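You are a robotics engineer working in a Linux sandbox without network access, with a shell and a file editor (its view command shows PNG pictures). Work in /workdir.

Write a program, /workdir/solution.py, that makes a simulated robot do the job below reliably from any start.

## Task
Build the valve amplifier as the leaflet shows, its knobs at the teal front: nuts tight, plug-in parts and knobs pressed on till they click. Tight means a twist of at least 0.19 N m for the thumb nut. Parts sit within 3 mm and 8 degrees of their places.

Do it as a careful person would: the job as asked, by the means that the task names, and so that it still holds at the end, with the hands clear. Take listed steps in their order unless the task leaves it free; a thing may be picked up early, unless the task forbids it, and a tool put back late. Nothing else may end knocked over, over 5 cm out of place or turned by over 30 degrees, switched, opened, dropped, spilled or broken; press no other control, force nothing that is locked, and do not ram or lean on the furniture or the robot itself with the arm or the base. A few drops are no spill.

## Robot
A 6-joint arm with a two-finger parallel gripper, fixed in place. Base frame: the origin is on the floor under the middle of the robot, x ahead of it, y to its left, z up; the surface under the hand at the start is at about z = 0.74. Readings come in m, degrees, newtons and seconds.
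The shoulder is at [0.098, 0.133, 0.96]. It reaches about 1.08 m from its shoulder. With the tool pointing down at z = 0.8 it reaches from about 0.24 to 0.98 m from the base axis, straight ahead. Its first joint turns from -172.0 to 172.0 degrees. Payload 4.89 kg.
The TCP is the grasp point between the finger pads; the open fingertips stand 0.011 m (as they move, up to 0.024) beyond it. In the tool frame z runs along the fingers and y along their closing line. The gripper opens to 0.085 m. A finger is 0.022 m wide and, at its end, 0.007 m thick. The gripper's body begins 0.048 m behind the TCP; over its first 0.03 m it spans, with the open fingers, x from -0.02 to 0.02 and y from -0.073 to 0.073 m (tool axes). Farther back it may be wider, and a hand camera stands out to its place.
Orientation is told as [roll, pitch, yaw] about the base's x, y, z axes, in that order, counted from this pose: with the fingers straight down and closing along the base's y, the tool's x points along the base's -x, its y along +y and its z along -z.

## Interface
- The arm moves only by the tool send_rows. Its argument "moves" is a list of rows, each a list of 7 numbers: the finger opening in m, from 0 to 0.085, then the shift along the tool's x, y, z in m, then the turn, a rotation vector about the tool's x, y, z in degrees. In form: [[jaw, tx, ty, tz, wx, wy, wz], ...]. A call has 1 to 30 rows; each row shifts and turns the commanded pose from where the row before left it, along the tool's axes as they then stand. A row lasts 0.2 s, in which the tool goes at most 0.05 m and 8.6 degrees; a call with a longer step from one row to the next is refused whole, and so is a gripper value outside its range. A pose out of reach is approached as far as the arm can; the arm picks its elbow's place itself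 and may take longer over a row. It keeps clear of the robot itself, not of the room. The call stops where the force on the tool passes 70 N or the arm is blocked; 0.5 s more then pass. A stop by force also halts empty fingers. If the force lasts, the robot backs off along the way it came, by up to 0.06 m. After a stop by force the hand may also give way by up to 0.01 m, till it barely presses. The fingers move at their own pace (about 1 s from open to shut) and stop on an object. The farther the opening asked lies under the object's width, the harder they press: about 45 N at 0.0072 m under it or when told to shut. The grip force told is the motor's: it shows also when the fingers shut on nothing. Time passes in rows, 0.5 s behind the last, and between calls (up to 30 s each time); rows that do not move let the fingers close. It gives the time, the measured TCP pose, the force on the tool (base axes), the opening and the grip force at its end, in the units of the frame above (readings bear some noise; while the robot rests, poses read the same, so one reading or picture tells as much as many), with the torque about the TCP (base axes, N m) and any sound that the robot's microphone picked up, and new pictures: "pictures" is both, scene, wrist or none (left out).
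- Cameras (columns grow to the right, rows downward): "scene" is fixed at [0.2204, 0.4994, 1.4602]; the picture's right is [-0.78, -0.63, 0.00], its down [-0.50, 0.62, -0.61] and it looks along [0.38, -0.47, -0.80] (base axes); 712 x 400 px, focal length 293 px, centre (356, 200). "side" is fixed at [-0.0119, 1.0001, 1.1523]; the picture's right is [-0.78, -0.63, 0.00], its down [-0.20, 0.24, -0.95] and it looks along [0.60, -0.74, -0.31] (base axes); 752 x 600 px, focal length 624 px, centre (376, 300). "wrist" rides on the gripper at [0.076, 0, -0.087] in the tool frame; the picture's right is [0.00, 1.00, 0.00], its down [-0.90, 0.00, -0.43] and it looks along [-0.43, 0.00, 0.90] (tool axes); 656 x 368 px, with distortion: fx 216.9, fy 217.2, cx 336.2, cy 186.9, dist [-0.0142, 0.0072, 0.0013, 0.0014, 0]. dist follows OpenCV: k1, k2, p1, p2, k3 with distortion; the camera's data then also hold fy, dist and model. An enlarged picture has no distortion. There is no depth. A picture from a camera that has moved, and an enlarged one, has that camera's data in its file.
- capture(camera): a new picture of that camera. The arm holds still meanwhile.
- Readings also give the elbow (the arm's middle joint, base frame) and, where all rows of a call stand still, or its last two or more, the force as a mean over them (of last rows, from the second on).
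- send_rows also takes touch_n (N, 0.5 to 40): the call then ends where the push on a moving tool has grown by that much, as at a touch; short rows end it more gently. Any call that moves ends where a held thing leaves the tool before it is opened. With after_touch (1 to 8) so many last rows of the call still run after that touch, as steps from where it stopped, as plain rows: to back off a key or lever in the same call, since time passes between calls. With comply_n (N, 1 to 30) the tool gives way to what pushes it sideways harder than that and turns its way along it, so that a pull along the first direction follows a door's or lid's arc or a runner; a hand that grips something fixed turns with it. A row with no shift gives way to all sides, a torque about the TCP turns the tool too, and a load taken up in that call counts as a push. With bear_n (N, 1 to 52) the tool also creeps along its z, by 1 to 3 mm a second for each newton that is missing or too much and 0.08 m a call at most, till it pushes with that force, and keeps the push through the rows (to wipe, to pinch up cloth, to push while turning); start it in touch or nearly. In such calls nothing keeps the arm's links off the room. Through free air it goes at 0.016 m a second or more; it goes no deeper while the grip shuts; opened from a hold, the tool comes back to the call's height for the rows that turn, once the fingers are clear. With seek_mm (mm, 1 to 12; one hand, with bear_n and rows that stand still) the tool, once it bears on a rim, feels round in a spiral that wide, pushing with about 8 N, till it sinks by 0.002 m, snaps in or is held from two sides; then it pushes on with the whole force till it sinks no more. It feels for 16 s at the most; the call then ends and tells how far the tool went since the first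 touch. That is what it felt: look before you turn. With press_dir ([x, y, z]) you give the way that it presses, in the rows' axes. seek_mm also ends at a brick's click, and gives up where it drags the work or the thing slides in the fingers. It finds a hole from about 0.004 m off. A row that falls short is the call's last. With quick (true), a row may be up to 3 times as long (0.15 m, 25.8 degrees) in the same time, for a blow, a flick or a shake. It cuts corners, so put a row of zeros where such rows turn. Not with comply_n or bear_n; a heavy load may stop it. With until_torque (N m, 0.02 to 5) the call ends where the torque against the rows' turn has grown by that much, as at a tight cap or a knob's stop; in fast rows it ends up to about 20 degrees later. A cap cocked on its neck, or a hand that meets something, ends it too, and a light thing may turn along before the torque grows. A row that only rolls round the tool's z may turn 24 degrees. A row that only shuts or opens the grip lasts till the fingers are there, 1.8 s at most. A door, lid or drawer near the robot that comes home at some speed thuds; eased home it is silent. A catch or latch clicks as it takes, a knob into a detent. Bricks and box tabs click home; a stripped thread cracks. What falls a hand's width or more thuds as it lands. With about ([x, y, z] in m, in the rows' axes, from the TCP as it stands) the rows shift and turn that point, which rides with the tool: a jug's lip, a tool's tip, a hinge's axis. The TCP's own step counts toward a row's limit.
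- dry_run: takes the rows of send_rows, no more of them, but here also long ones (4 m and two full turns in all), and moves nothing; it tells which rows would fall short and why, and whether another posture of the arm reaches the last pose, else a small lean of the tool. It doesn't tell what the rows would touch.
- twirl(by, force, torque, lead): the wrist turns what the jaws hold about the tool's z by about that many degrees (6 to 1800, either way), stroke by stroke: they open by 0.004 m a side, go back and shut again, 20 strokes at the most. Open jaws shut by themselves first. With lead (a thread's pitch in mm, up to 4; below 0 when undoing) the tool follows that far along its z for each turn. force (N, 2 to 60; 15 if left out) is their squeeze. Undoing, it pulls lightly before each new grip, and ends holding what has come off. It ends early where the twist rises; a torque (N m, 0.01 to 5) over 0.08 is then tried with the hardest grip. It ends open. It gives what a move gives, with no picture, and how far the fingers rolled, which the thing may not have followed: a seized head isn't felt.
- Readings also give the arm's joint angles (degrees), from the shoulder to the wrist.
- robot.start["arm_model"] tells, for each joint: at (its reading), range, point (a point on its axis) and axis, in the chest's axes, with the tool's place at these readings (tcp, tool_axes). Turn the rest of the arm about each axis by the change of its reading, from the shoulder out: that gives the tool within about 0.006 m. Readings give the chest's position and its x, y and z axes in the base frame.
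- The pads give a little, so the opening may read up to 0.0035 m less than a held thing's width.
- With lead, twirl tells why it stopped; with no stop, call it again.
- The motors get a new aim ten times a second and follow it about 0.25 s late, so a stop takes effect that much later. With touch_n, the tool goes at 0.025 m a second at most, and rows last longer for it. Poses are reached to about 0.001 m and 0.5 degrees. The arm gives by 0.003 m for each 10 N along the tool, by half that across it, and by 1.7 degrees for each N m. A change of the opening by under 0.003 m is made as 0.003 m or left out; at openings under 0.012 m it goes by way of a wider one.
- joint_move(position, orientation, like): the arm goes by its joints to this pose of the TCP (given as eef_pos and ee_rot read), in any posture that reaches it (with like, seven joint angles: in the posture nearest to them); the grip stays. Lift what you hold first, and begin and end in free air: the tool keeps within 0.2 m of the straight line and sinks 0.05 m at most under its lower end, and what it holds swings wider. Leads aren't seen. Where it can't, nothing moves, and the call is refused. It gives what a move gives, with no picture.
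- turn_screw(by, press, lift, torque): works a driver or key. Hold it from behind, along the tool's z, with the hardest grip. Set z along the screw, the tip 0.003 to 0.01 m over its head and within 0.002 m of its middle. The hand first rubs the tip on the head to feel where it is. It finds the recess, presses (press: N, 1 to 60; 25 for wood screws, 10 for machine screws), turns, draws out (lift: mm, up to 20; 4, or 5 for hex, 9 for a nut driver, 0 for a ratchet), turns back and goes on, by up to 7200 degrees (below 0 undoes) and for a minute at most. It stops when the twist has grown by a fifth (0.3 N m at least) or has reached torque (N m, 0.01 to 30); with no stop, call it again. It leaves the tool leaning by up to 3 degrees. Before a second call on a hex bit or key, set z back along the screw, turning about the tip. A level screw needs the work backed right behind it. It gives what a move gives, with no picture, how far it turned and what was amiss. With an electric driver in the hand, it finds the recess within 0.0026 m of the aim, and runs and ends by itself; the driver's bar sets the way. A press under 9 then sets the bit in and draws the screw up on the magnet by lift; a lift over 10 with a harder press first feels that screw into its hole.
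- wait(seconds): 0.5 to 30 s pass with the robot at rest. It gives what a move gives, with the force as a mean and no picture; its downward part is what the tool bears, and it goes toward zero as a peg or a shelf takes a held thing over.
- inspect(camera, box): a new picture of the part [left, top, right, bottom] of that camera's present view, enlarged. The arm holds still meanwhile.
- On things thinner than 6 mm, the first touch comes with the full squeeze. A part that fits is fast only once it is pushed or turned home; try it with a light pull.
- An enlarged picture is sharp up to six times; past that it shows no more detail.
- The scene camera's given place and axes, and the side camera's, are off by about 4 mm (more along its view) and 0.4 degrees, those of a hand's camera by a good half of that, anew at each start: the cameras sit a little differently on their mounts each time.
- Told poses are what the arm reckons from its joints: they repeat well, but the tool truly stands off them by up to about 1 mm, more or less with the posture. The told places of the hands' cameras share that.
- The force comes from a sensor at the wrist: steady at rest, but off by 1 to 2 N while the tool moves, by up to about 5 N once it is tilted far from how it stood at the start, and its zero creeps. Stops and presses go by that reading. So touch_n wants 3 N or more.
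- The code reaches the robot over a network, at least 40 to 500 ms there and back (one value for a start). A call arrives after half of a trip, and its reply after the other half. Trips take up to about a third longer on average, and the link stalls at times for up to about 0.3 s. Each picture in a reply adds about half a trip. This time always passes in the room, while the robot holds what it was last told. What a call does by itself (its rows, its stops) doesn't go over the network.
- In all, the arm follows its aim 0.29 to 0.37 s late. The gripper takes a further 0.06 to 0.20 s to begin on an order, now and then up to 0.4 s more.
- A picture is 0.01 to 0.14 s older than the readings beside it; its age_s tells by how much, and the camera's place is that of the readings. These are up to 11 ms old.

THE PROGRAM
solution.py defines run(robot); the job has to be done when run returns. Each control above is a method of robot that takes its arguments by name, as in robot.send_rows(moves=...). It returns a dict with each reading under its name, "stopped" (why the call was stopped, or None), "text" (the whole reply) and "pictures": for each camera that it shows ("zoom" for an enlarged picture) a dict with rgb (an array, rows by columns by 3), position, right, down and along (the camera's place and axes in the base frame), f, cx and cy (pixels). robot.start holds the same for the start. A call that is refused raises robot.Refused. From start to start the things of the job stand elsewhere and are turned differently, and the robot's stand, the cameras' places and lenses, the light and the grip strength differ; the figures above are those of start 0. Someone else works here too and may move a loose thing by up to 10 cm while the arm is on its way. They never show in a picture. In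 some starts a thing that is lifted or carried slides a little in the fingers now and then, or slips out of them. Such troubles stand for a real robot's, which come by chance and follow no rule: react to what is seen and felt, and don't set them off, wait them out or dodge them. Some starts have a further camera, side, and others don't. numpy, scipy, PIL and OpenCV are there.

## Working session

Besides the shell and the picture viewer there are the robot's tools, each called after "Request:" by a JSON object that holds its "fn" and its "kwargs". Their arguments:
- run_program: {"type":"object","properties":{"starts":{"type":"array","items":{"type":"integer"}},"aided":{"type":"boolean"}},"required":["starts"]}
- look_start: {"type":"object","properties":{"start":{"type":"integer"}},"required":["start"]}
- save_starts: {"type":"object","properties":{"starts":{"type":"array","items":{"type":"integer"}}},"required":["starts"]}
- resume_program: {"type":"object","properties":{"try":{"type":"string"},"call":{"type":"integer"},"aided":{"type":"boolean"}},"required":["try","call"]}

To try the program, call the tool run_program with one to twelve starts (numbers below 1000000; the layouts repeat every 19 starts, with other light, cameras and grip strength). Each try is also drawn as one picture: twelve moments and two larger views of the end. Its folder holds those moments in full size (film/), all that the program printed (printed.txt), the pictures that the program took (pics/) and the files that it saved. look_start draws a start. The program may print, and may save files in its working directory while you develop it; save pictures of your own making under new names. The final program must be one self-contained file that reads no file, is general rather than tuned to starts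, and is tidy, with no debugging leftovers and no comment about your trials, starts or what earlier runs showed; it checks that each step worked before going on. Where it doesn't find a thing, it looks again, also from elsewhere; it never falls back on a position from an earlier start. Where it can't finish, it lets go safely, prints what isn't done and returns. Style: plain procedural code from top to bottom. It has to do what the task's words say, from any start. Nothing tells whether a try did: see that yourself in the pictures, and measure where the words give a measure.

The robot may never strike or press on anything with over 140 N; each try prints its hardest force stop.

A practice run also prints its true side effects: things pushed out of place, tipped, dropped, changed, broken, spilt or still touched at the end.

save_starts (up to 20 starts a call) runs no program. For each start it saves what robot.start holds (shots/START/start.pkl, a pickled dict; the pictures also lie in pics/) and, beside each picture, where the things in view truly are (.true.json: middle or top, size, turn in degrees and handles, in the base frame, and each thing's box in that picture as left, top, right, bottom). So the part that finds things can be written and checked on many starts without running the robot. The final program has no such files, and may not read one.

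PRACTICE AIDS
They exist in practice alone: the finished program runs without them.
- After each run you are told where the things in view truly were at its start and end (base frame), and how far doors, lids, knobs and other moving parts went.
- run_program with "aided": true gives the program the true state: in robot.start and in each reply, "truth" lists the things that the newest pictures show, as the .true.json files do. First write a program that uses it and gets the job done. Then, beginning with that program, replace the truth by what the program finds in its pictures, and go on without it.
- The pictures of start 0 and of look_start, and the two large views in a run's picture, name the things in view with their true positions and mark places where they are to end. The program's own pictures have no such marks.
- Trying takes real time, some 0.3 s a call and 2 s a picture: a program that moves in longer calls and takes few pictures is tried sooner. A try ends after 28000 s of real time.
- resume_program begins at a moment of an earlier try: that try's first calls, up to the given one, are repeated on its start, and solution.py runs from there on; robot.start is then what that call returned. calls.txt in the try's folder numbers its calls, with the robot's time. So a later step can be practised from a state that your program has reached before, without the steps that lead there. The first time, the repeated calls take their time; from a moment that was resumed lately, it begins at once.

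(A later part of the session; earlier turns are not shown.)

```bash
cd /workdir; cat dev/inject.py; cat dev/build.py
```

```text
# dev: drop things on purpose
_st = {'lift': None, 'left': None, 'rng': None, 'step': None}
RATE = {'board': 0.5, 'plate': 0.5, 'capacitor': 0.5, 'sleeve': 0.6, 'nut': 0.5}
def INJECT(robot, kw):
    if _st['rng'] is None:
        _st['rng'] = np.random.default_rng(int(abs(robot.start['pictures']['scene']['position'][0]) * 1e6) + int(robot.start['pictures']['scene']['rgb'][::9, ::9].sum()))
    rng = _st['rng']
    if S['held'] is not None and _st['lift'] is not S['picked']:
        _st['lift'], kind = S['picked'], S['held']['kind']
        fresh = _st['step'] != (kind, S['seat'].tobytes()) and upright(S['picked'][0])
        way = np.linalg.norm((S['chassis'] @ S['seat'] - S['picked'][0])[:2, 3])
        _st['left'] = rng.uniform(0.04, way + 0.15) if fresh and rng.random() < RATE.get(kind, 0.8) else None
    if S['held'] is None or _st['left'] is None or 'bear_n' in kw:
        return robot.send_rows(**kw)
    rows, kind = kw['moves'], S['held']['kind']
    for i, row in enumerate(rows):
        _st['left'] -= np.linalg.norm(row[1:4])
        if _st['left'] < 0:
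            _st['left'], _st['step'] = None, (kind, S['seat'].tobytes())
            more = (rows[i:i + 3] + [[0] * 7] * 3)[:3]
            if i > 26:
                robot.send_rows(moves=rows[:i]); S['calls'] += 1; rows, i = rows[i:], 0
            r = robot.send_rows(**dict(kw, moves=rows[:i] + [[S['width'] + 0.008, *m[1:]] for m in more]))
            log('INJECTED', kind, inv(S['chassis']) @ pose(np.array(r['eef_pos']) - (0, 0, 0.024)))
            return dict(r, stopped='the held thing left the tool')
    return robot.send_rows(**kw)
def tighten(nut, goal):
    wrist = S['reply']['joint angles'][-1]
    turned = lambda angle: S['aim'] @ S['grip'] @ yawed((0, 0, 0), -angle) @ inv(S['grip'])
    move([turned(angle) for angle in np.arange(0, max(1, 165 - wrist), 8)], bear_n=4)
    release(9 * MM)
_find_again, _identify = find_again, identify
def find_again(kind):
    n = len(S['things']); _find_again(kind)
    for t in S['things'][n:]: t['stray'] = True
def identify(thing):
    _identify(thing)
    key = thing['kind'], S['seat'].tobytes()
    if thing.pop('stray', 0) and thing['kind'] not in BIG and _st.get('dragged') != key and S['dice'].random() < (0.5 if on_assembly(thing) else 0.15):
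        _st['dragged'] = key
        log('FORCED DRAG', thing['kind'], inv(S['chassis']) @ pose(middle_of(thing['kind'], thing['T'])), thing['T'][:3, 2])
        drag(thing)
        raise Trouble('drag')
import sys,re
parts=['p1_motion','p2_shapes','p3_fit','p4_parts','p5_plan','p6_find','p7_job']
src=''.join(open(f'/workdir/dev/{p}.py').read() for p in parts)
if 'final' in sys.argv:
    src=''.join(l for l in src.splitlines(True) if not re.match(r'\s*(log|snap\w*)\(',l))
else:
    src+=open('/workdir/dev/p0_debug.py').read()
    if len(sys.argv)>1: src+=open(sys.argv[1]).read()
open('/workdir/solution.py','w').write(src)
compile(src,'solution','exec')
print(len(src.splitlines()),'lines')
```

Request:
{"fn": "run_program", "kwargs": {"starts": [138,140,141,143,145,147,149,134,146,148,135,137], "aided": true}}

```text
start 138: the program ran to its end; ended at 3870 s after 1943 calls; force stops 0; side effects: none; picture: runs/035_start138/film.png
truly, at the start (base frame, m): amplifier chassis middle [0.454, 0.322, 0.776], turned -92.0 degrees; amplifier board middle [0.673, 0.509, 0.78], turned -94.0 degrees; top plate middle [0.735, 0.304, 0.764], turned -90.0 degrees; spacer sleeve middle [0.605, 0.342, 0.757], turned 89.0 degrees; spacer sleeve middle [0.539, -0.002, 0.757], turned -166.0 degrees; spacer sleeve middle [0.556, 0.275, 0.757], turned 136.0 degrees; spacer sleeve middle [0.632, 0.118, 0.757], turned -133.0 degrees; transformer middle [0.657, 0.653, 0.754], turned 112.0 degrees; speaker relay middle [0.446, 0.634, 0.75], turned -59.0 degrees; finned regulator middle [0.442, 0.57, 0.748], turned 38.0 degrees; can capacitor middle [0.606, 0.233, 0.751], turned 157.0 degrees; can capacitor middle [0.57, 0.422, 0.751], turned 36.0 degrees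; radio valve middle [0.776, 0.127, 0.779], turned -124.0 degrees; radio valve middle [0.746, 0.082, 0.779], turned -124.0 degrees; control knob middle [0.557, 0.535, 0.748], turned -89.0 degrees; control knob middle [0.447, 0.471, 0.748], turned -123.0 degrees
truly, at the end (base frame, m): amplifier chassis middle [0.454, 0.322, 0.776], turned -92.0 degrees; amplifier board middle [0.455, 0.322, 0.789], turned -92.0 degrees; top plate middle [0.456, 0.321, 0.809], turned -92.0 degrees; spacer sleeve middle [0.41, 0.404, 0.782], turned -170.0 degrees; spacer sleeve middle [0.506, 0.401, 0.782], turned -48.0 degrees; spacer sleeve middle [0.501, 0.24, 0.782], turned -157.0 degrees; spacer sleeve middle [0.405, 0.243, 0.782], turned 9.0 degrees; transformer middle [0.492, 0.321, 0.779], turned -92.0 degrees; speaker relay middle [0.448, 0.387, 0.778], turned -92.0 degrees; finned regulator middle [0.444, 0.257, 0.78], turned -91.0 degrees; can capacitor middle [0.487, 0.271, 0.78], turned 26.0 degrees; can capacitor middle [0.49, 0.371, 0.78], turned -149.0 degrees; radio valve middle [0.455, 0.347, 0.802], turned -161.0 degrees; radio valve middle [0.453, 0.297, 0.802], turned 17.0 degrees; control knob middle [0.417, 0.359, 0.812], turned 136.0 degrees; control knob middle [0.434, 0.395, 0.812], turned -141.0 degrees
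board: the board slipped out of the fingers
capacitor: the capacitor is not where it was
transformer: the transformer slipped out of the fingers
regulator: the regulator slipped out of the fingers
sleeve: the sleeve is not where it was
sleeve: the sleeve slipped out of the fingers
sleeve: the sleeve slipped out of the fingers
sleeve: the sleeve is not where it was
sleeve: the sleeve is not where it was
sleeve: the sleeve is not where it was
sleeve: the sleeve slipped out of the fingers
plate: the plate slipped out of the fingers
plate: the plate slipped out of the fingers
nut: the nut slipped out of the fingers
nut: drag
nut: the nut slipped out of the fingers
valve: the valve slipped out of the fingers
valve: drag
valve: the valve slipped out of the fingers
knob: the knob slipped out of the fingers
knob: the fingers did not close on the knob
knob: drag
knob: the knob slipped out of the fingers
knob: the knob slipped out of the fingers
knob: the knob is not where it was
knob: no knob is to be seen
knob: the knob is not where it was
knob: the knob is not where it was
knob: no knob is to be seen
knob: the arm fell short of its aim
knob: no knob is to be seen
knob: the arm fell short of its aim
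knob: no knob is to be seen
knob: the knob could not be gripped where it lay
knob: the knob is not where it was
knob: the arm fell short of its aim
knob: no knob is to be seen
Not done: knob

start 140: the program ran to its end; ended at 3010 s after 1270 calls; force stops 0; side effects: none; picture: runs/035_start140/film.png
truly, at the start (base frame, m): amplifier chassis middle [0.416, 0.284, 0.776], turned -93.0 degrees; amplifier board middle [0.7, 0.715, 0.774], turned -93.0 degrees; top plate middle [0.785, 0.304, 0.764], turned -90.0 degrees; spacer sleeve middle [0.57, 0.463, 0.757], turned -8.0 degrees; spacer sleeve middle [0.648, 0.125, 0.757], turned -49.0 degrees; spacer sleeve middle [0.761, 0.045, 0.757], turned 5.0 degrees; spacer sleeve middle [0.857, 0.093, 0.757], turned 9.0 degrees; transformer middle [0.459, 0.533, 0.754], turned 76.0 degrees; speaker relay middle [0.512, 0.627, 0.75], turned -102.0 degrees; finned regulator middle [0.673, 0.485, 0.748], turned 1.0 degrees; can capacitor middle [0.617, 0.414, 0.751], turned 102.0 degrees; can capacitor middle [0.681, 0.39, 0.751], turned 168.0 degrees; radio valve middle [0.739, 0.155, 0.779], turned -101.0 degrees; radio valve middle [0.728, 0.102, 0.779], turned -101.0 degrees; control knob middle [0.53, 0.393, 0.748], turned -67.0 degrees; control knob middle [0.719, 0.44, 0.748], turned -59.0 degrees
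truly, at the end (base frame, m): amplifier chassis middle [0.415, 0.284, 0.776], turned -93.0 degrees; amplifier board middle [0.416, 0.284, 0.789], turned -93.0 degrees; top plate middle [0.416, 0.284, 0.809], turned -93.0 degrees; spacer sleeve middle [0.469, 0.362, 0.782], turned -26.0 degrees; spacer sleeve middle [0.373, 0.368, 0.782], turned 94.0 degrees; spacer sleeve middle [0.363, 0.206, 0.782], turned 123.0 degrees; spacer sleeve middle [0.459, 0.2, 0.782], turned 94.0 degrees; transformer middle [0.453, 0.282, 0.779], turned -93.0 degrees; speaker relay middle [0.41, 0.349, 0.778], turned -94.0 degrees; finned regulator middle [0.403, 0.22, 0.78], turned 87.0 degrees; can capacitor middle [0.452, 0.332, 0.78], turned 73.0 degrees; can capacitor middle [0.446, 0.232, 0.78], turned 177.0 degrees; radio valve middle [0.413, 0.259, 0.802], turned 100.0 degrees; radio valve middle [0.416, 0.309, 0.802], turned -48.0 degrees; control knob middle [0.379, 0.322, 0.812], turned -107.0 degrees; control knob middle [0.375, 0.25, 0.812], turned 88.0 degrees
board: the board slipped out of the fingers
capacitor: the capacitor slipped out of the fingers
transformer: the transformer slipped out of the fingers
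regulator: the regulator slipped out of the fingers
relay: the relay slipped out of the fingers
sleeve: the sleeve slipped out of the fingers
sleeve: the sleeve slipped out of the fingers
sleeve: drag
nut: the nut slipped out of the fingers
valve: the valve slipped out of the fingers
valve: the valve slipped out of the fingers
valve: the valve is not where it was
knob: the knob slipped out of the fingers
knob: the knob slipped out of the fingers
knob: the knob is not where it was
knob: drag
The amplifier is built.

start 141: the program ran to its end; ended at 2812 s after 1396 calls; force stops 0; side effects: none; picture: runs/035_start141/film.png
truly, at the start (base frame, m): amplifier chassis middle [0.556, 0.29, 0.776], turned -90.0 degrees; amplifier board middle [0.722, 0.46, 0.78], turned -85.0 degrees; top plate middle [0.735, 0.254, 0.764], turned -90.0 degrees; spacer sleeve middle [0.649, 0.319, 0.757], turned 2.0 degrees; spacer sleeve middle [0.511, 0.167, 0.757], turned -176.0 degrees; spacer sleeve middle [0.451, 0.364, 0.757], turned -145.0 degrees; spacer sleeve middle [0.458, 0.193, 0.757], turned -23.0 degrees; transformer middle [0.58, 0.532, 0.754], turned -85.0 degrees; speaker relay middle [0.329, 0.439, 0.75], turned -174.0 degrees; finned regulator middle [0.496, 0.62, 0.748], turned -142.0 degrees; can capacitor middle [0.643, 0.616, 0.751], turned 54.0 degrees; can capacitor middle [0.427, 0.421, 0.751], turned -41.0 degrees; radio valve middle [0.692, 0.069, 0.779], turned -95.0 degrees; radio valve middle [0.687, 0.016, 0.779], turned -95.0 degrees; control knob middle [0.607, 0.427, 0.748], turned -88.0 degrees; control knob middle [0.552, 0.468, 0.748], turned -69.0 degrees
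truly, at the end (base frame, m): amplifier chassis middle [0.557, 0.29, 0.776], turned -90.0 degrees; amplifier board middle [0.558, 0.29, 0.789], turned -90.0 degrees; top plate middle [0.559, 0.289, 0.809], turned -90.0 degrees; spacer sleeve middle [0.51, 0.371, 0.782], turned -29.0 degrees; spacer sleeve middle [0.511, 0.209, 0.782], turned 98.0 degrees; spacer sleeve middle [0.606, 0.371, 0.782], turned -92.0 degrees; spacer sleeve middle [0.606, 0.208, 0.782], turned 38.0 degrees; transformer middle [0.595, 0.29, 0.779], turned -90.0 degrees; speaker relay middle [0.549, 0.355, 0.778], turned -90.0 degrees; finned regulator middle [0.549, 0.225, 0.78], turned 90.0 degrees; can capacitor middle [0.591, 0.24, 0.78], turned 77.0 degrees; can capacitor middle [0.591, 0.34, 0.78], turned -142.0 degrees; radio valve middle [0.692, 0.069, 0.779], turned -95.0 degrees; radio valve middle [0.687, 0.016, 0.779], turned -95.0 degrees; control knob middle [0.607, 0.427, 0.748], turned -88.0 degrees; control knob middle [0.552, 0.468, 0.748], turned -69.0 degrees
capacitor: the capacitor slipped out of the fingers
regulator: the regulator slipped out of the fingers
regulator: drag
relay: the relay slipped out of the fingers
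relay: the relay slipped out of the fingers
relay: drag
sleeve: the sleeve slipped out of the fingers
sleeve: the sleeve slipped out of the fingers
sleeve: the sleeve slipped out of the fingers
nut: the nut slipped out of the fingers
nut: drag
nut: the nut could not be gripped where it lay
nut: the nut is not where it was
nut: the nut is not where it was
nut: the nut is not where it was
nut: no nut is to be seen
nut: the nut is not where it was
nut: the nut is not where it was
nut: the arm fell short of its aim
nut: no nut is to be seen
nut: drag
nut: the nut is not where it was
nut: the nut is not where it was
nut: no nut is to be seen
Not done: nut, valve, valve, knob, knob, knob

start 143: the program ran to its end; ended at 3618 s after 1802 calls; force stops 0; side effects: none; picture: runs/035_start143/film.png
truly, at the start (base frame, m): amplifier chassis middle [0.482, -0.646, 0.776], turned 176.0 degrees; amplifier board middle [0.678, -0.828, 0.78], turned 180.0 degrees; top plate middle [0.454, -0.835, 0.764], turned 180.0 degrees; spacer sleeve middle [0.291, -0.67, 0.757], turned -114.0 degrees; spacer sleeve middle [0.436, -0.742, 0.757], turned -58.0 degrees; spacer sleeve middle [0.242, -0.542, 0.757], turned 76.0 degrees; spacer sleeve middle [0.23, -0.608, 0.757], turned 93.0 degrees; transformer middle [0.625, -0.559, 0.754], turned -36.0 degrees; speaker relay middle [0.626, -0.485, 0.75], turned 108.0 degrees; finned regulator middle [0.505, -0.5, 0.748], turned -157.0 degrees; can capacitor middle [0.624, -0.709, 0.751], turned -69.0 degrees; can capacitor middle [0.731, -0.655, 0.751], turned 161.0 degrees; radio valve middle [0.244, -0.788, 0.779], turned 170.0 degrees; radio valve middle [0.191, -0.779, 0.779], turned 170.0 degrees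; control knob middle [0.681, -0.552, 0.748], turned -148.0 degrees; control knob middle [0.623, -0.657, 0.748], turned 173.0 degrees
truly, at the end (base frame, m): amplifier chassis middle [0.482, -0.646, 0.776], turned 176.0 degrees; amplifier board middle [0.482, -0.648, 0.789], turned 175.0 degrees; top plate middle [0.482, -0.648, 0.809], turned 176.0 degrees; spacer sleeve middle [0.405, -0.594, 0.782], turned -130.0 degrees; spacer sleeve middle [0.398, -0.689, 0.782], turned -169.0 degrees; spacer sleeve middle [0.566, -0.606, 0.782], turned 174.0 degrees; spacer sleeve middle [0.559, -0.702, 0.782], turned 80.0 degrees; transformer middle [0.479, -0.685, 0.779], turned 175.0 degrees; speaker relay middle [0.548, -0.644, 0.778], turned 175.0 degrees; finned regulator middle [0.418, -0.633, 0.78], turned -5.0 degrees; can capacitor middle [0.429, -0.676, 0.78], turned 25.0 degrees; can capacitor middle [0.529, -0.685, 0.78], turned 4.0 degrees; radio valve middle [0.507, -0.649, 0.802], turned 130.0 degrees; radio valve middle [0.457, -0.645, 0.802], turned 129.0 degrees; control knob middle [0.485, -0.609, 0.812], turned 59.0 degrees; control knob middle [0.521, -0.612, 0.812], turned 34.0 degrees
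capacitor: the capacitor slipped out of the fingers
transformer: the transformer slipped out of the fingers
transformer: the transformer is not where it was
transformer: the transformer is not where it was
transformer: the transformer is not where it was
transformer: the transformer could not be gripped where it lay
transformer: the transformer is not where it was
transformer: the transformer could not be gripped where it lay
regulator: the regulator slipped out of the fingers
relay: the relay slipped out of the fingers
sleeve: the sleeve slipped out of the fingers
sleeve: drag
sleeve: the sleeve slipped out of the fingers
sleeve: the sleeve slipped out of the fingers
nut: the nut slipped out of the fingers
nut: the nut slipped out of the fingers
nut: drag
nut: the nut slipped out of the fingers
valve: the valve slipped out of the fingers
valve: the valve is not where it was
valve: the valve slipped out of the fingers
valve: no valve is to be seen
knob: the knob slipped out of the fingers
knob: drag
knob: the knob slipped out of the fingers
knob: the knob slipped out of the fingers
The amplifier is built.

start 145: the program ran to its end; ended at 1785 s after 932 calls; force stops 0; side effects: none; picture: runs/035_start145/film.png
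truly, at the start (base frame, m): amplifier chassis middle [0.556, 0.39, 0.776], turned -90.0 degrees; amplifier board middle [0.735, 0.572, 0.78], turned -90.0 degrees; top plate middle [0.723, 0.348, 0.764], turned -98.0 degrees; spacer sleeve middle [0.351, 0.388, 0.757], turned -61.0 degrees; spacer sleeve middle [0.556, 0.112, 0.757], turned 72.0 degrees; spacer sleeve middle [0.424, 0.353, 0.757], turned 74.0 degrees; spacer sleeve middle [0.413, 0.23, 0.757], turned 174.0 degrees; transformer middle [0.43, 0.446, 0.754], turned 9.0 degrees; speaker relay middle [0.527, 0.624, 0.75], turned -142.0 degrees; finned regulator middle [0.641, 0.724, 0.748], turned 108.0 degrees; can capacitor middle [0.413, 0.525, 0.751], turned -14.0 degrees; can capacitor middle [0.454, 0.306, 0.751], turned -85.0 degrees; radio valve middle [0.739, 0.141, 0.779], turned -121.0 degrees; radio valve middle [0.711, 0.095, 0.779], turned -121.0 degrees; control knob middle [0.465, 0.517, 0.748], turned -65.0 degrees; control knob middle [0.609, 0.521, 0.748], turned -90.0 degrees
truly, at the end (base frame, m): amplifier chassis middle [0.556, 0.39, 0.776], turned -90.0 degrees; amplifier board middle [0.557, 0.391, 0.789], turned -90.0 degrees; top plate middle [0.723, 0.348, 0.764], turned -98.0 degrees; spacer sleeve middle [0.51, 0.309, 0.782], turned -82.0 degrees; spacer sleeve middle [0.51, 0.471, 0.782], turned -173.0 degrees; spacer sleeve middle [0.606, 0.471, 0.782], turned -171.0 degrees; spacer sleeve middle [0.593, 0.42, 0.774], turned 91.0 degrees; transformer middle [0.594, 0.39, 0.779], turned -91.0 degrees; speaker relay middle [0.548, 0.456, 0.778], turned -90.0 degrees; finned regulator middle [0.548, 0.326, 0.78], turned 89.0 degrees; can capacitor middle [0.59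, 0.34, 0.78], turned 166.0 degrees; can capacitor middle [0.59, 0.44, 0.78], turned -149.0 degrees; radio valve middle [0.739, 0.141, 0.779], turned -121.0 degrees; radio valve middle [0.711, 0.095, 0.779], turned -121.0 degrees; control knob middle [0.465, 0.517, 0.748], turned -65.0 degrees; control knob middle [0.609, 0.52, 0.748], turned -90.0 degrees
board: the board slipped out of the fingers
capacitor: the capacitor slipped out of the fingers
sleeve: the sleeve slipped out of the fingers
sleeve: the sleeve slipped out of the fingers
sleeve: the sleeve could not be gripped where it lay
sleeve: the sleeve could not be gripped where it lay
sleeve: the sleeve is not where it was
sleeve: the sleeve is not where it was
sleeve: the sleeve is not where it was
sleeve: the sleeve is not where it was
sleeve: the arm fell short of its aim
sleeve: the sleeve is not where it was
sleeve: the sleeve is not where it was
sleeve: the sleeve is not where it was
sleeve: the sleeve is not where it was
sleeve: the sleeve could not be gripped where it lay
sleeve: the arm fell short of its aim
sleeve: no sleeve is to be seen
Not done: sleeve, plate, nut, nut, nut, nut, valve, valve, knob, knob, knob

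start 147: the program ran to its end; ended at 3197 s after 1442 calls; force stops 0; side effects: none; picture: runs/035_start147/film.png
truly, at the start (base frame, m): amplifier chassis middle [0.569, -0.491, 0.776], turned -163.0 degrees; amplifier board middle [0.75, -0.724, 0.776], turned 17.0 degrees; top plate middle [0.493, -0.785, 0.764], turned 179.0 degrees; spacer sleeve middle [0.491, -0.615, 0.757], turned -12.0 degrees; spacer sleeve middle [0.3, -0.638, 0.757], turned -106.0 degrees; spacer sleeve middle [0.25, -0.482, 0.757], turned 8.0 degrees; spacer sleeve middle [0.351, -0.767, 0.757], turned 82.0 degrees; transformer middle [0.515, -0.685, 0.754], turned 7.0 degrees; speaker relay middle [0.551, -0.617, 0.75], turned 105.0 degrees; finned regulator middle [0.851, -0.585, 0.748], turned -173.0 degrees; can capacitor middle [0.773, -0.525, 0.751], turned -14.0 degrees; can capacitor middle [0.745, -0.38, 0.751], turned 170.0 degrees; radio valve middle [0.293, -0.781, 0.779], turned 146.0 degrees; radio valve middle [0.248, -0.751, 0.779], turned 146.0 degrees; control knob middle [0.6, -0.661, 0.748], turned 153.0 degrees; control knob middle [0.654, -0.606, 0.748], turned -179.0 degrees
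truly, at the end (base frame, m): amplifier chassis middle [0.569, -0.49, 0.776], turned -163.0 degrees; amplifier board middle [0.57, -0.49, 0.789], turned -163.0 degrees; top plate middle [0.57, -0.491, 0.809], turned -163.0 degrees; spacer sleeve middle [0.632, -0.421, 0.782], turned -39.0 degrees; spacer sleeve middle [0.506, -0.561, 0.782], turned 27.0 degrees; spacer sleeve middle [0.478, -0.469, 0.782], turned 17.0 degrees; spacer sleeve middle [0.661, -0.513, 0.782], turned 54.0 degrees; transformer middle [0.581, -0.526, 0.779], turned -163.0 degrees; speaker relay middle [0.629, -0.463, 0.778], turned -163.0 degrees; finned regulator middle [0.505, -0.501, 0.78], turned 17.0 degrees; can capacitor middle [0.532, -0.537, 0.78], turned -67.0 degrees; can capacitor middle [0.627, -0.507, 0.78], turned 137.0 degrees; radio valve middle [0.293, -0.781, 0.779], turned 146.0 degrees; radio valve middle [0.248, -0.751, 0.779], turned 146.0 degrees; control knob middle [0.6, -0.661, 0.748], turned 153.0 degrees; control knob middle [0.654, -0.606, 0.748], turned -179.0 degrees
board: the board slipped out of the fingers
capacitor: the capacitor slipped out of the fingers
capacitor: the capacitor slipped out of the fingers
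regulator: the regulator slipped out of the fingers
relay: the relay slipped out of the fingers
sleeve: the sleeve slipped out of the fingers
sleeve: the sleeve slipped out of the fingers
nut: the nut slipped out of the fingers
nut: the nut slipped out of the fingers
nut: the nut slipped out of the fingers
nut: drag
nut: the nut could not be gripped where it lay
nut: no nut is to be seen
nut: the nut is not where it was
nut: the nut is not where it was
nut: no nut is to be seen
nut: the nut is not where it was
nut: the nut is not where it was
nut: the nut is not where it was
nut: no nut is to be seen
nut: the nut is not where it was
nut: the nut is not where it was
nut: the nut is not where it was
nut: no nut is to be seen
Not done: nut, valve, valve, knob, knob, knob

start 149: the program ran to its end; ended at 1574 s after 745 calls; force stops 0; side effects: none; picture: runs/035_start149/film.png
truly, at the start (base frame, m): amplifier chassis middle [0.395, 0.415, 0.776], turned -111.0 degrees; amplifier board middle [0.697, 0.567, 0.78], turned -88.0 degrees; top plate middle [0.695, 0.335, 0.764], turned -87.0 degrees; spacer sleeve middle [0.616, 0.117, 0.757], turned 96.0 degrees; spacer sleeve middle [0.365, 0.107, 0.757], turned 161.0 degrees; spacer sleeve middle [0.515, 0.371, 0.757], turned -23.0 degrees; spacer sleeve middle [0.516, 0.049, 0.757], turned -106.0 degrees; transformer middle [0.461, 0.646, 0.754], turned -14.0 degrees; speaker relay middle [0.595, 0.461, 0.75], turned 163.0 degrees; finned regulator middle [0.537, 0.644, 0.748], turned -72.0 degrees; can capacitor middle [0.648, 0.721, 0.751], turned -68.0 degrees; can capacitor middle [0.368, 0.725, 0.751], turned -124.0 degrees; radio valve middle [0.734, 0.151, 0.779], turned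 -94.0 degrees; radio valve middle [0.729, 0.097, 0.779], turned -94.0 degrees; control knob middle [0.596, 0.571, 0.748], turned -95.0 degrees; control knob middle [0.545, 0.456, 0.748], turned -97.0 degrees
truly, at the end (base frame, m): amplifier chassis middle [0.395, 0.415, 0.776], turned -111.0 degrees; amplifier board middle [0.396, 0.414, 0.789], turned -111.0 degrees; top plate middle [0.695, 0.335, 0.764], turned -87.0 degrees; spacer sleeve middle [0.616, 0.117, 0.757], turned 96.0 degrees; spacer sleeve middle [0.365, 0.107, 0.757], turned 161.0 degrees; spacer sleeve middle [0.515, 0.371, 0.757], turned -23.0 degrees; spacer sleeve middle [0.516, 0.049, 0.757], turned -106.0 degrees; transformer middle [0.461, 0.646, 0.754], turned -14.0 degrees; speaker relay middle [0.595, 0.461, 0.75], turned 163.0 degrees; finned regulator middle [0.537, 0.644, 0.748], turned -72.0 degrees; can capacitor middle [0.445, 0.448, 0.78], turned -161.0 degrees; can capacitor middle [0.387, 0.479, 0.78], turned -37.0 degrees; radio valve middle [0.734, 0.151, 0.779], turned -94.0 degrees; radio valve middle [0.729, 0.097, 0.779], turned -94.0 degrees; control knob middle [0.596, 0.571, 0.748], turned -95.0 degrees; control knob middle [0.545, 0.456, 0.748], turned -97.0 degrees
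board: the board slipped out of the fingers
capacitor: the capacitor slipped out of the fingers
capacitor: the capacitor could not be gripped where it lay
capacitor: drag
capacitor: no capacitor is to be seen
capacitor: the capacitor is not where it was
capacitor: the capacitor is not where it was
capacitor: no capacitor is to be seen
capacitor: the capacitor is not where it was
capacitor: the capacitor is not where it was
capacitor: the capacitor is not where it was
capacitor: no capacitor is to be seen
capacitor: the capacitor is not where it was
capacitor: the capacitor is not where it was
capacitor: the capacitor is not where it was
capacitor: no capacitor is to be seen
Not done: capacitor, transformer, regulator, relay, sleeve, sleeve, sleeve, sleeve, plate, nut, nut, nut, nut, valve, valve, knob, knob, knob

start 134: the program ran to its end; ended at 373 s after 12 calls; force stops 0; side effects: none; picture: runs/035_start134/film.png
truly, at the start (base frame, m): amplifier chassis middle [0.552, -0.476, 0.776], turned 4.0 degrees; amplifier board middle [0.781, -0.766, 0.78], turned 170.0 degrees; top plate middle [0.481, -0.766, 0.764], turned -179.0 degrees; spacer sleeve middle [0.29, -0.851, 0.757], turned 4.0 degrees; spacer sleeve middle [0.607, -0.672, 0.757], turned 116.0 degrees; spacer sleeve middle [0.292, -0.666, 0.757], turned 150.0 degrees; spacer sleeve middle [0.459, -0.598, 0.757], turned 20.0 degrees; transformer middle [0.853, -0.615, 0.754], turned 137.0 degrees; speaker relay middle [0.492, -0.665, 0.75], turned 94.0 degrees; finned regulator middle [0.804, -0.538, 0.748], turned 137.0 degrees; can capacitor middle [0.529, -0.582, 0.751], turned -23.0 degrees; can capacitor middle [0.401, -0.485, 0.751], turned -129.0 degrees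; radio valve middle [0.321, -0.793, 0.779], turned 150.0 degrees; radio valve middle [0.274, -0.765, 0.779], turned 150.0 degrees; control knob middle [0.594, -0.585, 0.748], turned 169.0 degrees; control knob middle [0.695, -0.628, 0.748], turned 75.0 degrees
truly, at the end (base frame, m): amplifier chassis middle [0.552, -0.476, 0.776], turned 4.0 degrees; amplifier board middle [0.781, -0.766, 0.78], turned 170.0 degrees; top plate middle [0.481, -0.766, 0.764], turned -179.0 degrees; spacer sleeve middle [0.29, -0.851, 0.757], turned 4.0 degrees; spacer sleeve middle [0.607, -0.672, 0.757], turned 116.0 degrees; spacer sleeve middle [0.292, -0.666, 0.757], turned 150.0 degrees; spacer sleeve middle [0.459, -0.598, 0.757], turned 20.0 degrees; transformer middle [0.853, -0.615, 0.754], turned 137.0 degrees; speaker relay middle [0.492, -0.665, 0.75], turned 94.0 degrees; finned regulator middle [0.804, -0.538, 0.748], turned 137.0 degrees; can capacitor middle [0.529, -0.582, 0.751], turned -23.0 degrees; can capacitor middle [0.401, -0.485, 0.751], turned -129.0 degrees; radio valve middle [0.321, -0.793, 0.779], turned 150.0 degrees; radio valve middle [0.274, -0.765, 0.779], turned 150.0 degrees; control knob middle [0.594, -0.585, 0.748], turned 169.0 degrees; control knob middle [0.695, -0.628, 0.748], turned 75.0 degrees
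board: no chassis is to be seen
board: no chassis is to be seen
board: no chassis is to be seen
board: no chassis is to be seen
board: no chassis is to be seen
board: no chassis is to be seen
board: no chassis is to be seen
board: no chassis is to be seen
board: no chassis is to be seen
board: no chassis is to be seen
board: no chassis is to be seen
board: no chassis is to be seen
Not done: board, capacitor, capacitor, transformer, regulator, relay, sleeve, sleeve, sleeve, sleeve, plate, nut, nut, nut, nut, valve, valve, knob, knob, knob

start 146: the program ran to its end; ended at 1703 s after 701 calls; force stops 0; side effects: none; picture: runs/035_start146/film.png
truly, at the start (base frame, m): amplifier chassis middle [0.433, -0.598, 0.776], turned -177.0 degrees; amplifier board middle [0.677, -0.785, 0.78], turned 0.0 degrees; top plate middle [0.413, -0.778, 0.764], turned -14.0 degrees; spacer sleeve middle [0.391, -0.427, 0.757], turned 161.0 degrees; spacer sleeve middle [0.269, -0.542, 0.757], turned -29.0 degrees; spacer sleeve middle [0.277, -0.836, 0.757], turned -50.0 degrees; spacer sleeve middle [0.201, -0.844, 0.757], turned 82.0 degrees; transformer middle [0.804, -0.564, 0.754], turned 125.0 degrees; speaker relay middle [0.513, -0.412, 0.75], turned -154.0 degrees; finned regulator middle [0.674, -0.361, 0.748], turned 137.0 degrees; can capacitor middle [0.672, -0.469, 0.751], turned 5.0 degrees; can capacitor middle [0.578, -0.509, 0.751], turned 38.0 degrees; radio valve middle [0.256, -0.771, 0.779], turned -179.0 degrees; radio valve middle [0.202, -0.772, 0.779], turned -179.0 degrees; control knob middle [0.511, -0.471, 0.748], turned 173.0 degrees; control knob middle [0.621, -0.647, 0.748], turned -173.0 degrees
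truly, at the end (base frame, m): amplifier chassis middle [0.433, -0.598, 0.776], turned -177.0 degrees; amplifier board middle [0.433, -0.598, 0.789], turned -177.0 degrees; top plate middle [0.413, -0.778, 0.764], turned -14.0 degrees; spacer sleeve middle [0.391, -0.427, 0.757], turned 161.0 degrees; spacer sleeve middle [0.269, -0.542, 0.757], turned -29.0 degrees; spacer sleeve middle [0.277, -0.836, 0.757], turned -50.0 degrees; spacer sleeve middle [0.201, -0.844, 0.757], turned 82.0 degrees; transformer middle [0.435, -0.635, 0.779], turned -177.0 degrees; speaker relay middle [0.513, -0.412, 0.75], turned -154.0 degrees; finned regulator middle [0.411, -0.567, 0.786], turned 170.0 degrees; can capacitor middle [0.385, -0.634, 0.78], turned 72.0 degrees; can capacitor middle [0.485, -0.628, 0.78], turned -54.0 degrees; radio valve middle [0.256, -0.771, 0.779], turned -179.0 degrees; radio valve middle [0.202, -0.772, 0.779], turned -179.0 degrees; control knob middle [0.511, -0.471, 0.748], turned 173.0 degrees; control knob middle [0.621, -0.647, 0.748], turned -173.0 degrees
transformer: the transformer slipped out of the fingers
transformer: there is no free way
transformer: the fingers did not close on the transformer
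transformer: the transformer slipped out of the fingers
regulator: the fingers met something on the way to the regulator
regulator: the regulator slipped out of the fingers
regulator: the regulator could not be gripped where it lay
regulator: no regulator is to be seen
regulator: the regulator could not be gripped where it lay
regulator: drag
regulator: the regulator could not be gripped where it lay
regulator: no regulator is to be seen
regulator: the regulator is not where it was
regulator: the regulator could not be gripped where it lay
regulator: the regulator is not where it was
regulator: no regulator is to be seen
Not done: regulator, relay, sleeve, sleeve, sleeve, sleeve, plate, nut, nut, nut, nut, valve, valve, knob, knob, knob

start 148: the program ran to its end; ended at 2773 s after 1148 calls; force stops 0; side effects: none; picture: runs/035_start148/film.png
truly, at the start (base frame, m): amplifier chassis middle [0.572, 0.443, 0.776], turned -86.0 degrees; amplifier board middle [0.785, 0.655, 0.78], turned -89.0 degrees; top plate middle [0.787, 0.385, 0.764], turned -90.0 degrees; spacer sleeve middle [0.433, 0.483, 0.757], turned 76.0 degrees; spacer sleeve middle [0.58, 0.203, 0.757], turned -88.0 degrees; spacer sleeve middle [0.488, 0.226, 0.757], turned -105.0 degrees; spacer sleeve middle [0.462, 0.322, 0.757], turned 158.0 degrees; transformer middle [0.448, 0.764, 0.754], turned -100.0 degrees; speaker relay middle [0.679, 0.658, 0.75], turned 127.0 degrees; finned regulator middle [0.69, 0.528, 0.748], turned 138.0 degrees; can capacitor middle [0.413, 0.404, 0.751], turned -150.0 degrees; can capacitor middle [0.682, 0.443, 0.751], turned -17.0 degrees; radio valve middle [0.705, 0.251, 0.779], turned -72.0 degrees; radio valve middle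 [0.721, 0.2, 0.779], turned -72.0 degrees; control knob middle [0.623, 0.674, 0.748], turned -69.0 degrees; control knob middle [0.598, 0.596, 0.748], turned -115.0 degrees
truly, at the end (base frame, m): amplifier chassis middle [0.572, 0.443, 0.776], turned -86.0 degrees; amplifier board middle [0.574, 0.443, 0.789], turned -86.0 degrees; top plate middle [0.787, 0.385, 0.764], turned -90.0 degrees; spacer sleeve middle [0.58, 0.42, 0.793], turned -168.0 degrees; spacer sleeve middle [0.521, 0.521, 0.782], turned -140.0 degrees; spacer sleeve middle [0.532, 0.359, 0.782], turned -124.0 degrees; spacer sleeve middle [0.616, 0.528, 0.782], turned -44.0 degrees; transformer middle [0.611, 0.446, 0.779], turned -86.0 degrees; speaker relay middle [0.561, 0.508, 0.778], turned -86.0 degrees; finned regulator middle [0.569, 0.378, 0.78], turned 94.0 degrees; can capacitor middle [0.604, 0.495, 0.78], turned -72.0 degrees; can capacitor middle [0.61, 0.396, 0.78], turned -101.0 degrees; radio valve middle [0.705, 0.251, 0.779], turned -72.0 degrees; radio valve middle [0.721, 0.2, 0.779], turned -72.0 degrees; control knob middle [0.623, 0.674, 0.748], turned -69.0 degrees; control knob middle [0.598, 0.596, 0.748], turned -115.0 degrees
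capacitor: the capacitor slipped out of the fingers
capacitor: drag
transformer: the transformer slipped out of the fingers
regulator: the regulator slipped out of the fingers
regulator: drag
relay: the relay slipped out of the fingers
sleeve: the sleeve slipped out of the fingers
sleeve: the sleeve slipped out of the fingers
sleeve: the sleeve slipped out of the fingers
sleeve: the sleeve slipped out of the fingers
sleeve: the sleeve is not where it was
sleeve: the sleeve is not where it was
sleeve: the sleeve could not be gripped where it lay
sleeve: the sleeve is not where it was
sleeve: the sleeve is not where it was
sleeve: the sleeve is not where it was
sleeve: no sleeve is to be seen
sleeve: the sleeve is not where it was
sleeve: the sleeve is not where it was
sleeve: the sleeve could not be gripped where it lay
sleeve: the sleeve could not be gripped where it lay
Not done: sleeve, plate, nut, nut, nut, nut, valve, valve, knob, knob, knob

start 135: the program ran to its end; ended at 3695 s after 1801 calls; force stops 0; side effects: none; picture: runs/035_start135/film.png
truly, at the start (base frame, m): amplifier chassis middle [0.593, 0.237, 0.776], turned -31.0 degrees; amplifier board middle [0.795, 0.413, 0.78], turned -90.0 degrees; top plate middle [0.792, 0.201, 0.764], turned -91.0 degrees; spacer sleeve middle [0.545, -0.005, 0.757], turned 75.0 degrees; spacer sleeve middle [0.664, 0.065, 0.757], turned -172.0 degrees; spacer sleeve middle [0.55, 0.052, 0.757], turned 12.0 degrees; spacer sleeve middle [0.581, -0.016, 0.757], turned 40.0 degrees; transformer middle [0.391, 0.34, 0.754], turned 144.0 degrees; speaker relay middle [0.682, 0.517, 0.75], turned -57.0 degrees; finned regulator middle [0.612, 0.502, 0.748], turned -145.0 degrees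; can capacitor middle [0.516, 0.381, 0.751], turned 140.0 degrees; can capacitor middle [0.544, 0.503, 0.751], turned -135.0 degrees; radio valve middle [0.749, 0.062, 0.779], turned -59.0 degrees; radio valve middle [0.777, 0.016, 0.779], turned -59.0 degrees; control knob middle [0.7, 0.388, 0.748], turned -19.0 degrees; control knob middle [0.643, 0.385, 0.748], turned -80.0 degrees
truly, at the end (base frame, m): amplifier chassis middle [0.61, 0.277, 0.776], turned -26.0 degrees; amplifier board middle [0.611, 0.277, 0.789], turned -26.0 degrees; top plate middle [0.612, 0.278, 0.809], turned -26.0 degrees; spacer sleeve middle [0.56, 0.356, 0.782], turned 173.0 degrees; spacer sleeve middle [0.517, 0.27, 0.782], turned 143.0 degrees; spacer sleeve middle [0.705, 0.285, 0.782], turned 74.0 degrees; spacer sleeve middle [0.663, 0.199, 0.782], turned 128.0 degrees; transformer middle [0.627, 0.31, 0.779], turned -26.0 degrees; speaker relay middle [0.548, 0.298, 0.778], turned -26.0 degrees; finned regulator middle [0.665, 0.241, 0.78], turned 154.0 degrees; can capacitor middle [0.58, 0.329, 0.78], turned 175.0 degrees; can capacitor middle [0.67, 0.285, 0.78], turned -159.0 degrees; radio valve middle [0.633, 0.265, 0.802], turned -44.0 degrees; radio valve middle [0.588, 0.287, 0.802], turned -116.0 degrees; control knob middle [0.561, 0.258, 0.812], turned -35.0 degrees; control knob middle [0.613, 0.257, 0.812], turned 31.0 degrees
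capacitor: the capacitor slipped out of the fingers
transformer: the transformer is not where it was
transformer: the transformer slipped out of the fingers
regulator: the regulator slipped out of the fingers
regulator: drag
regulator: the fingers did not close on the regulator
relay: the relay slipped out of the fingers
relay: drag
sleeve: the sleeve slipped out of the fingers
sleeve: the sleeve slipped out of the fingers
nut: the nut slipped out of the fingers
nut: drag
valve: the valve slipped out of the fingers
valve: the valve slipped out of the fingers
knob: the knob slipped out of the fingers
knob: drag
knob: the knob slipped out of the fingers
knob: the knob could not be gripped where it lay
knob: the knob does not go home
knob: the knob is not where it was
knob: the knob is not where it was
knob: the knob is not where it was
knob: the knob is not where it was
knob: the knob is not where it was
knob: the knob is not where it was
knob: the knob is not where it was
knob: no knob is to be seen
knob: drag
knob: the knob slipped out of the fingers
knob: the knob slipped out of the fingers
knob: no knob is to be seen
Not done: knob

start 137: the program ran to its end; ended at 2611 s after 1194 calls; force stops 0; side effects: none; picture: runs/035_start137/film.png
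truly, at the start (base frame, m): amplifier chassis middle [0.486, 0.464, 0.776], turned -49.0 degrees; amplifier board middle [0.444, 0.742, 0.78], turned -43.0 degrees; top plate middle [0.607, 0.568, 0.764], turned -48.0 degrees; spacer sleeve middle [0.702, 0.399, 0.757], turned 156.0 degrees; spacer sleeve middle [0.683, 0.287, 0.757], turned -30.0 degrees; spacer sleeve middle [0.371, 0.364, 0.757], turned -62.0 degrees; spacer sleeve middle [0.647, 0.15, 0.757], turned 50.0 degrees; transformer middle [0.203, 0.729, 0.754], turned -131.0 degrees; speaker relay middle [0.157, 0.597, 0.75], turned -18.0 degrees; finned regulator middle [0.313, 0.663, 0.748], turned 79.0 degrees; can capacitor middle [0.196, 0.518, 0.751], turned -97.0 degrees; can capacitor middle [0.255, 0.361, 0.751], turned 125.0 degrees; radio valve middle [0.73, 0.436, 0.779], turned -33.0 degrees; radio valve middle [0.775, 0.407, 0.779], turned -33.0 degrees; control knob middle [0.249, 0.51, 0.748], turned -45.0 degrees; control knob middle [0.313, 0.464, 0.748], turned -22.0 degrees
truly, at the end (base frame, m): amplifier chassis middle [0.485, 0.464, 0.776], turned -49.0 degrees; amplifier board middle [0.486, 0.465, 0.789], turned -50.0 degrees; top plate middle [0.486, 0.465, 0.809], turned -49.0 degrees; spacer sleeve middle [0.575, 0.435, 0.782], turned -26.0 degrees; spacer sleeve middle [0.503, 0.373, 0.782], turned -2.0 degrees; spacer sleeve middle [0.397, 0.495, 0.782], turned -91.0 degrees; spacer sleeve middle [0.47, 0.558, 0.782], turned -87.0 degrees; transformer middle [0.514, 0.489, 0.779], turned -50.0 degrees; speaker relay middle [0.437, 0.509, 0.778], turned -50.0 degrees; finned regulator middle [0.521, 0.41, 0.78], turned 130.0 degrees; can capacitor middle [0.544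, 0.448, 0.78], turned -161.0 degrees; can capacitor middle [0.479, 0.525, 0.78], turned -101.0 degrees; radio valve middle [0.501, 0.446, 0.802], turned -21.0 degrees; radio valve middle [0.469, 0.484, 0.802], turned -49.0 degrees; control knob middle [0.456, 0.44, 0.812], turned 41.0 degrees; control knob middle [0.433, 0.467, 0.812], turned -17.0 degrees
board: the board slipped out of the fingers
transformer: the transformer slipped out of the fingers
regulator: the regulator slipped out of the fingers
relay: the relay slipped out of the fingers
sleeve: the sleeve slipped out of the fingers
sleeve: the sleeve slipped out of the fingers
plate: the plate slipped out of the fingers
valve: the valve slipped out of the fingers
valve: the valve slipped out of the fingers
knob: the knob slipped out of the fingers
knob: drag
knob: the knob slipped out of the fingers
knob: the knob is not where it was
knob: the knob slipped out of the fingers
The amplifier is built.
```

```bash
cd /workdir; cp -r dev /tmp/dev_ctx10a; ls runs/035_start134 runs/035_start134/pics; head -50 runs/035_start134/log.txt
```

```text
runs/035_start134:
S_0.pkl
S_1.pkl
S_10.pkl
S_11.pkl
S_2.pkl
S_3.pkl
S_4.pkl
S_5.pkl
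S_6.pkl
S_7.pkl
S_8.pkl
S_9.pkl
calls.txt
case_10_spots.pkl
case_11_spots.pkl
case_1_spots.pkl
case_2_spots.pkl
case_3_spots.pkl
case_4_spots.pkl
case_5_spots.pkl
case_6_spots.pkl
case_7_spots.pkl
case_8_spots.pkl
case_9_spots.pkl
film
film.png
log.txt
pics
printed.txt
solution.py

runs/035_start134/pics:
000_scene.json
000_scene.png
000_side.json
000_side.png
000_wrist.json
000_wrist.png
     0 c0 kit 1.54 [0.61 -0.67 0.75]
     0 c0 trouble no chassis is to be seen
    31 c1 spots chassis []
    31 c1 spots chassis []
    31 c1 kit 1.54 [0.61 -0.67 0.75]
    31 c1 trouble no chassis is to be seen
    62 c2 spots chassis []
    62 c2 spots chassis []
    62 c2 kit 1.54 [0.61 -0.67 0.75]
    62 c2 trouble no chassis is to be seen
    93 c3 spots chassis []
    93 c3 spots chassis []
    93 c3 kit 1.54 [0.61 -0.67 0.75]
    93 c3 trouble no chassis is to be seen
   124 c4 spots chassis []
   124 c4 spots chassis []
   124 c4 kit 1.54 [0.61 -0.67 0.75]
   124 c4 trouble no chassis is to be seen
   155 c5 spots chassis []
   155 c5 spots chassis []
   155 c5 kit 1.54 [0.61 -0.67 0.75]
   155 c5 trouble no chassis is to be seen
   186 c6 spots chassis []
   186 c6 spots chassis []
   186 c6 kit 1.54 [0.61 -0.67 0.75]
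   186 c6 trouble no chassis is to be seen
   217 c7 spots chassis []
   217 c7 spots chassis []
   217 c7 kit 1.54 [0.61 -0.67 0.75]
   217 c7 trouble no chassis is to be seen
   248 c8 spots chassis []
   248 c8 spots chassis []
   248 c8 kit 1.54 [0.61 -0.67 0.75]
   248 c8 trouble no chassis is to be seen
   279 c9 spots chassis []
   279 c9 spots chassis []
   279 c9 kit 1.54 [0.61 -0.67 0.75]
   279 c9 trouble no chassis is to be seen
   310 c10 spots chassis []
   310 c10 spots chassis []
   310 c10 kit 1.54 [0.61 -0.67 0.75]
   310 c10 trouble no chassis is to be seen
   341 c11 spots chassis []
   341 c11 spots chassis []
   341 c11 kit 1.54 [0.61 -0.67 0.75]
   341 c11 trouble no chassis is to be seen
   372 c12 cpu 451.19
```

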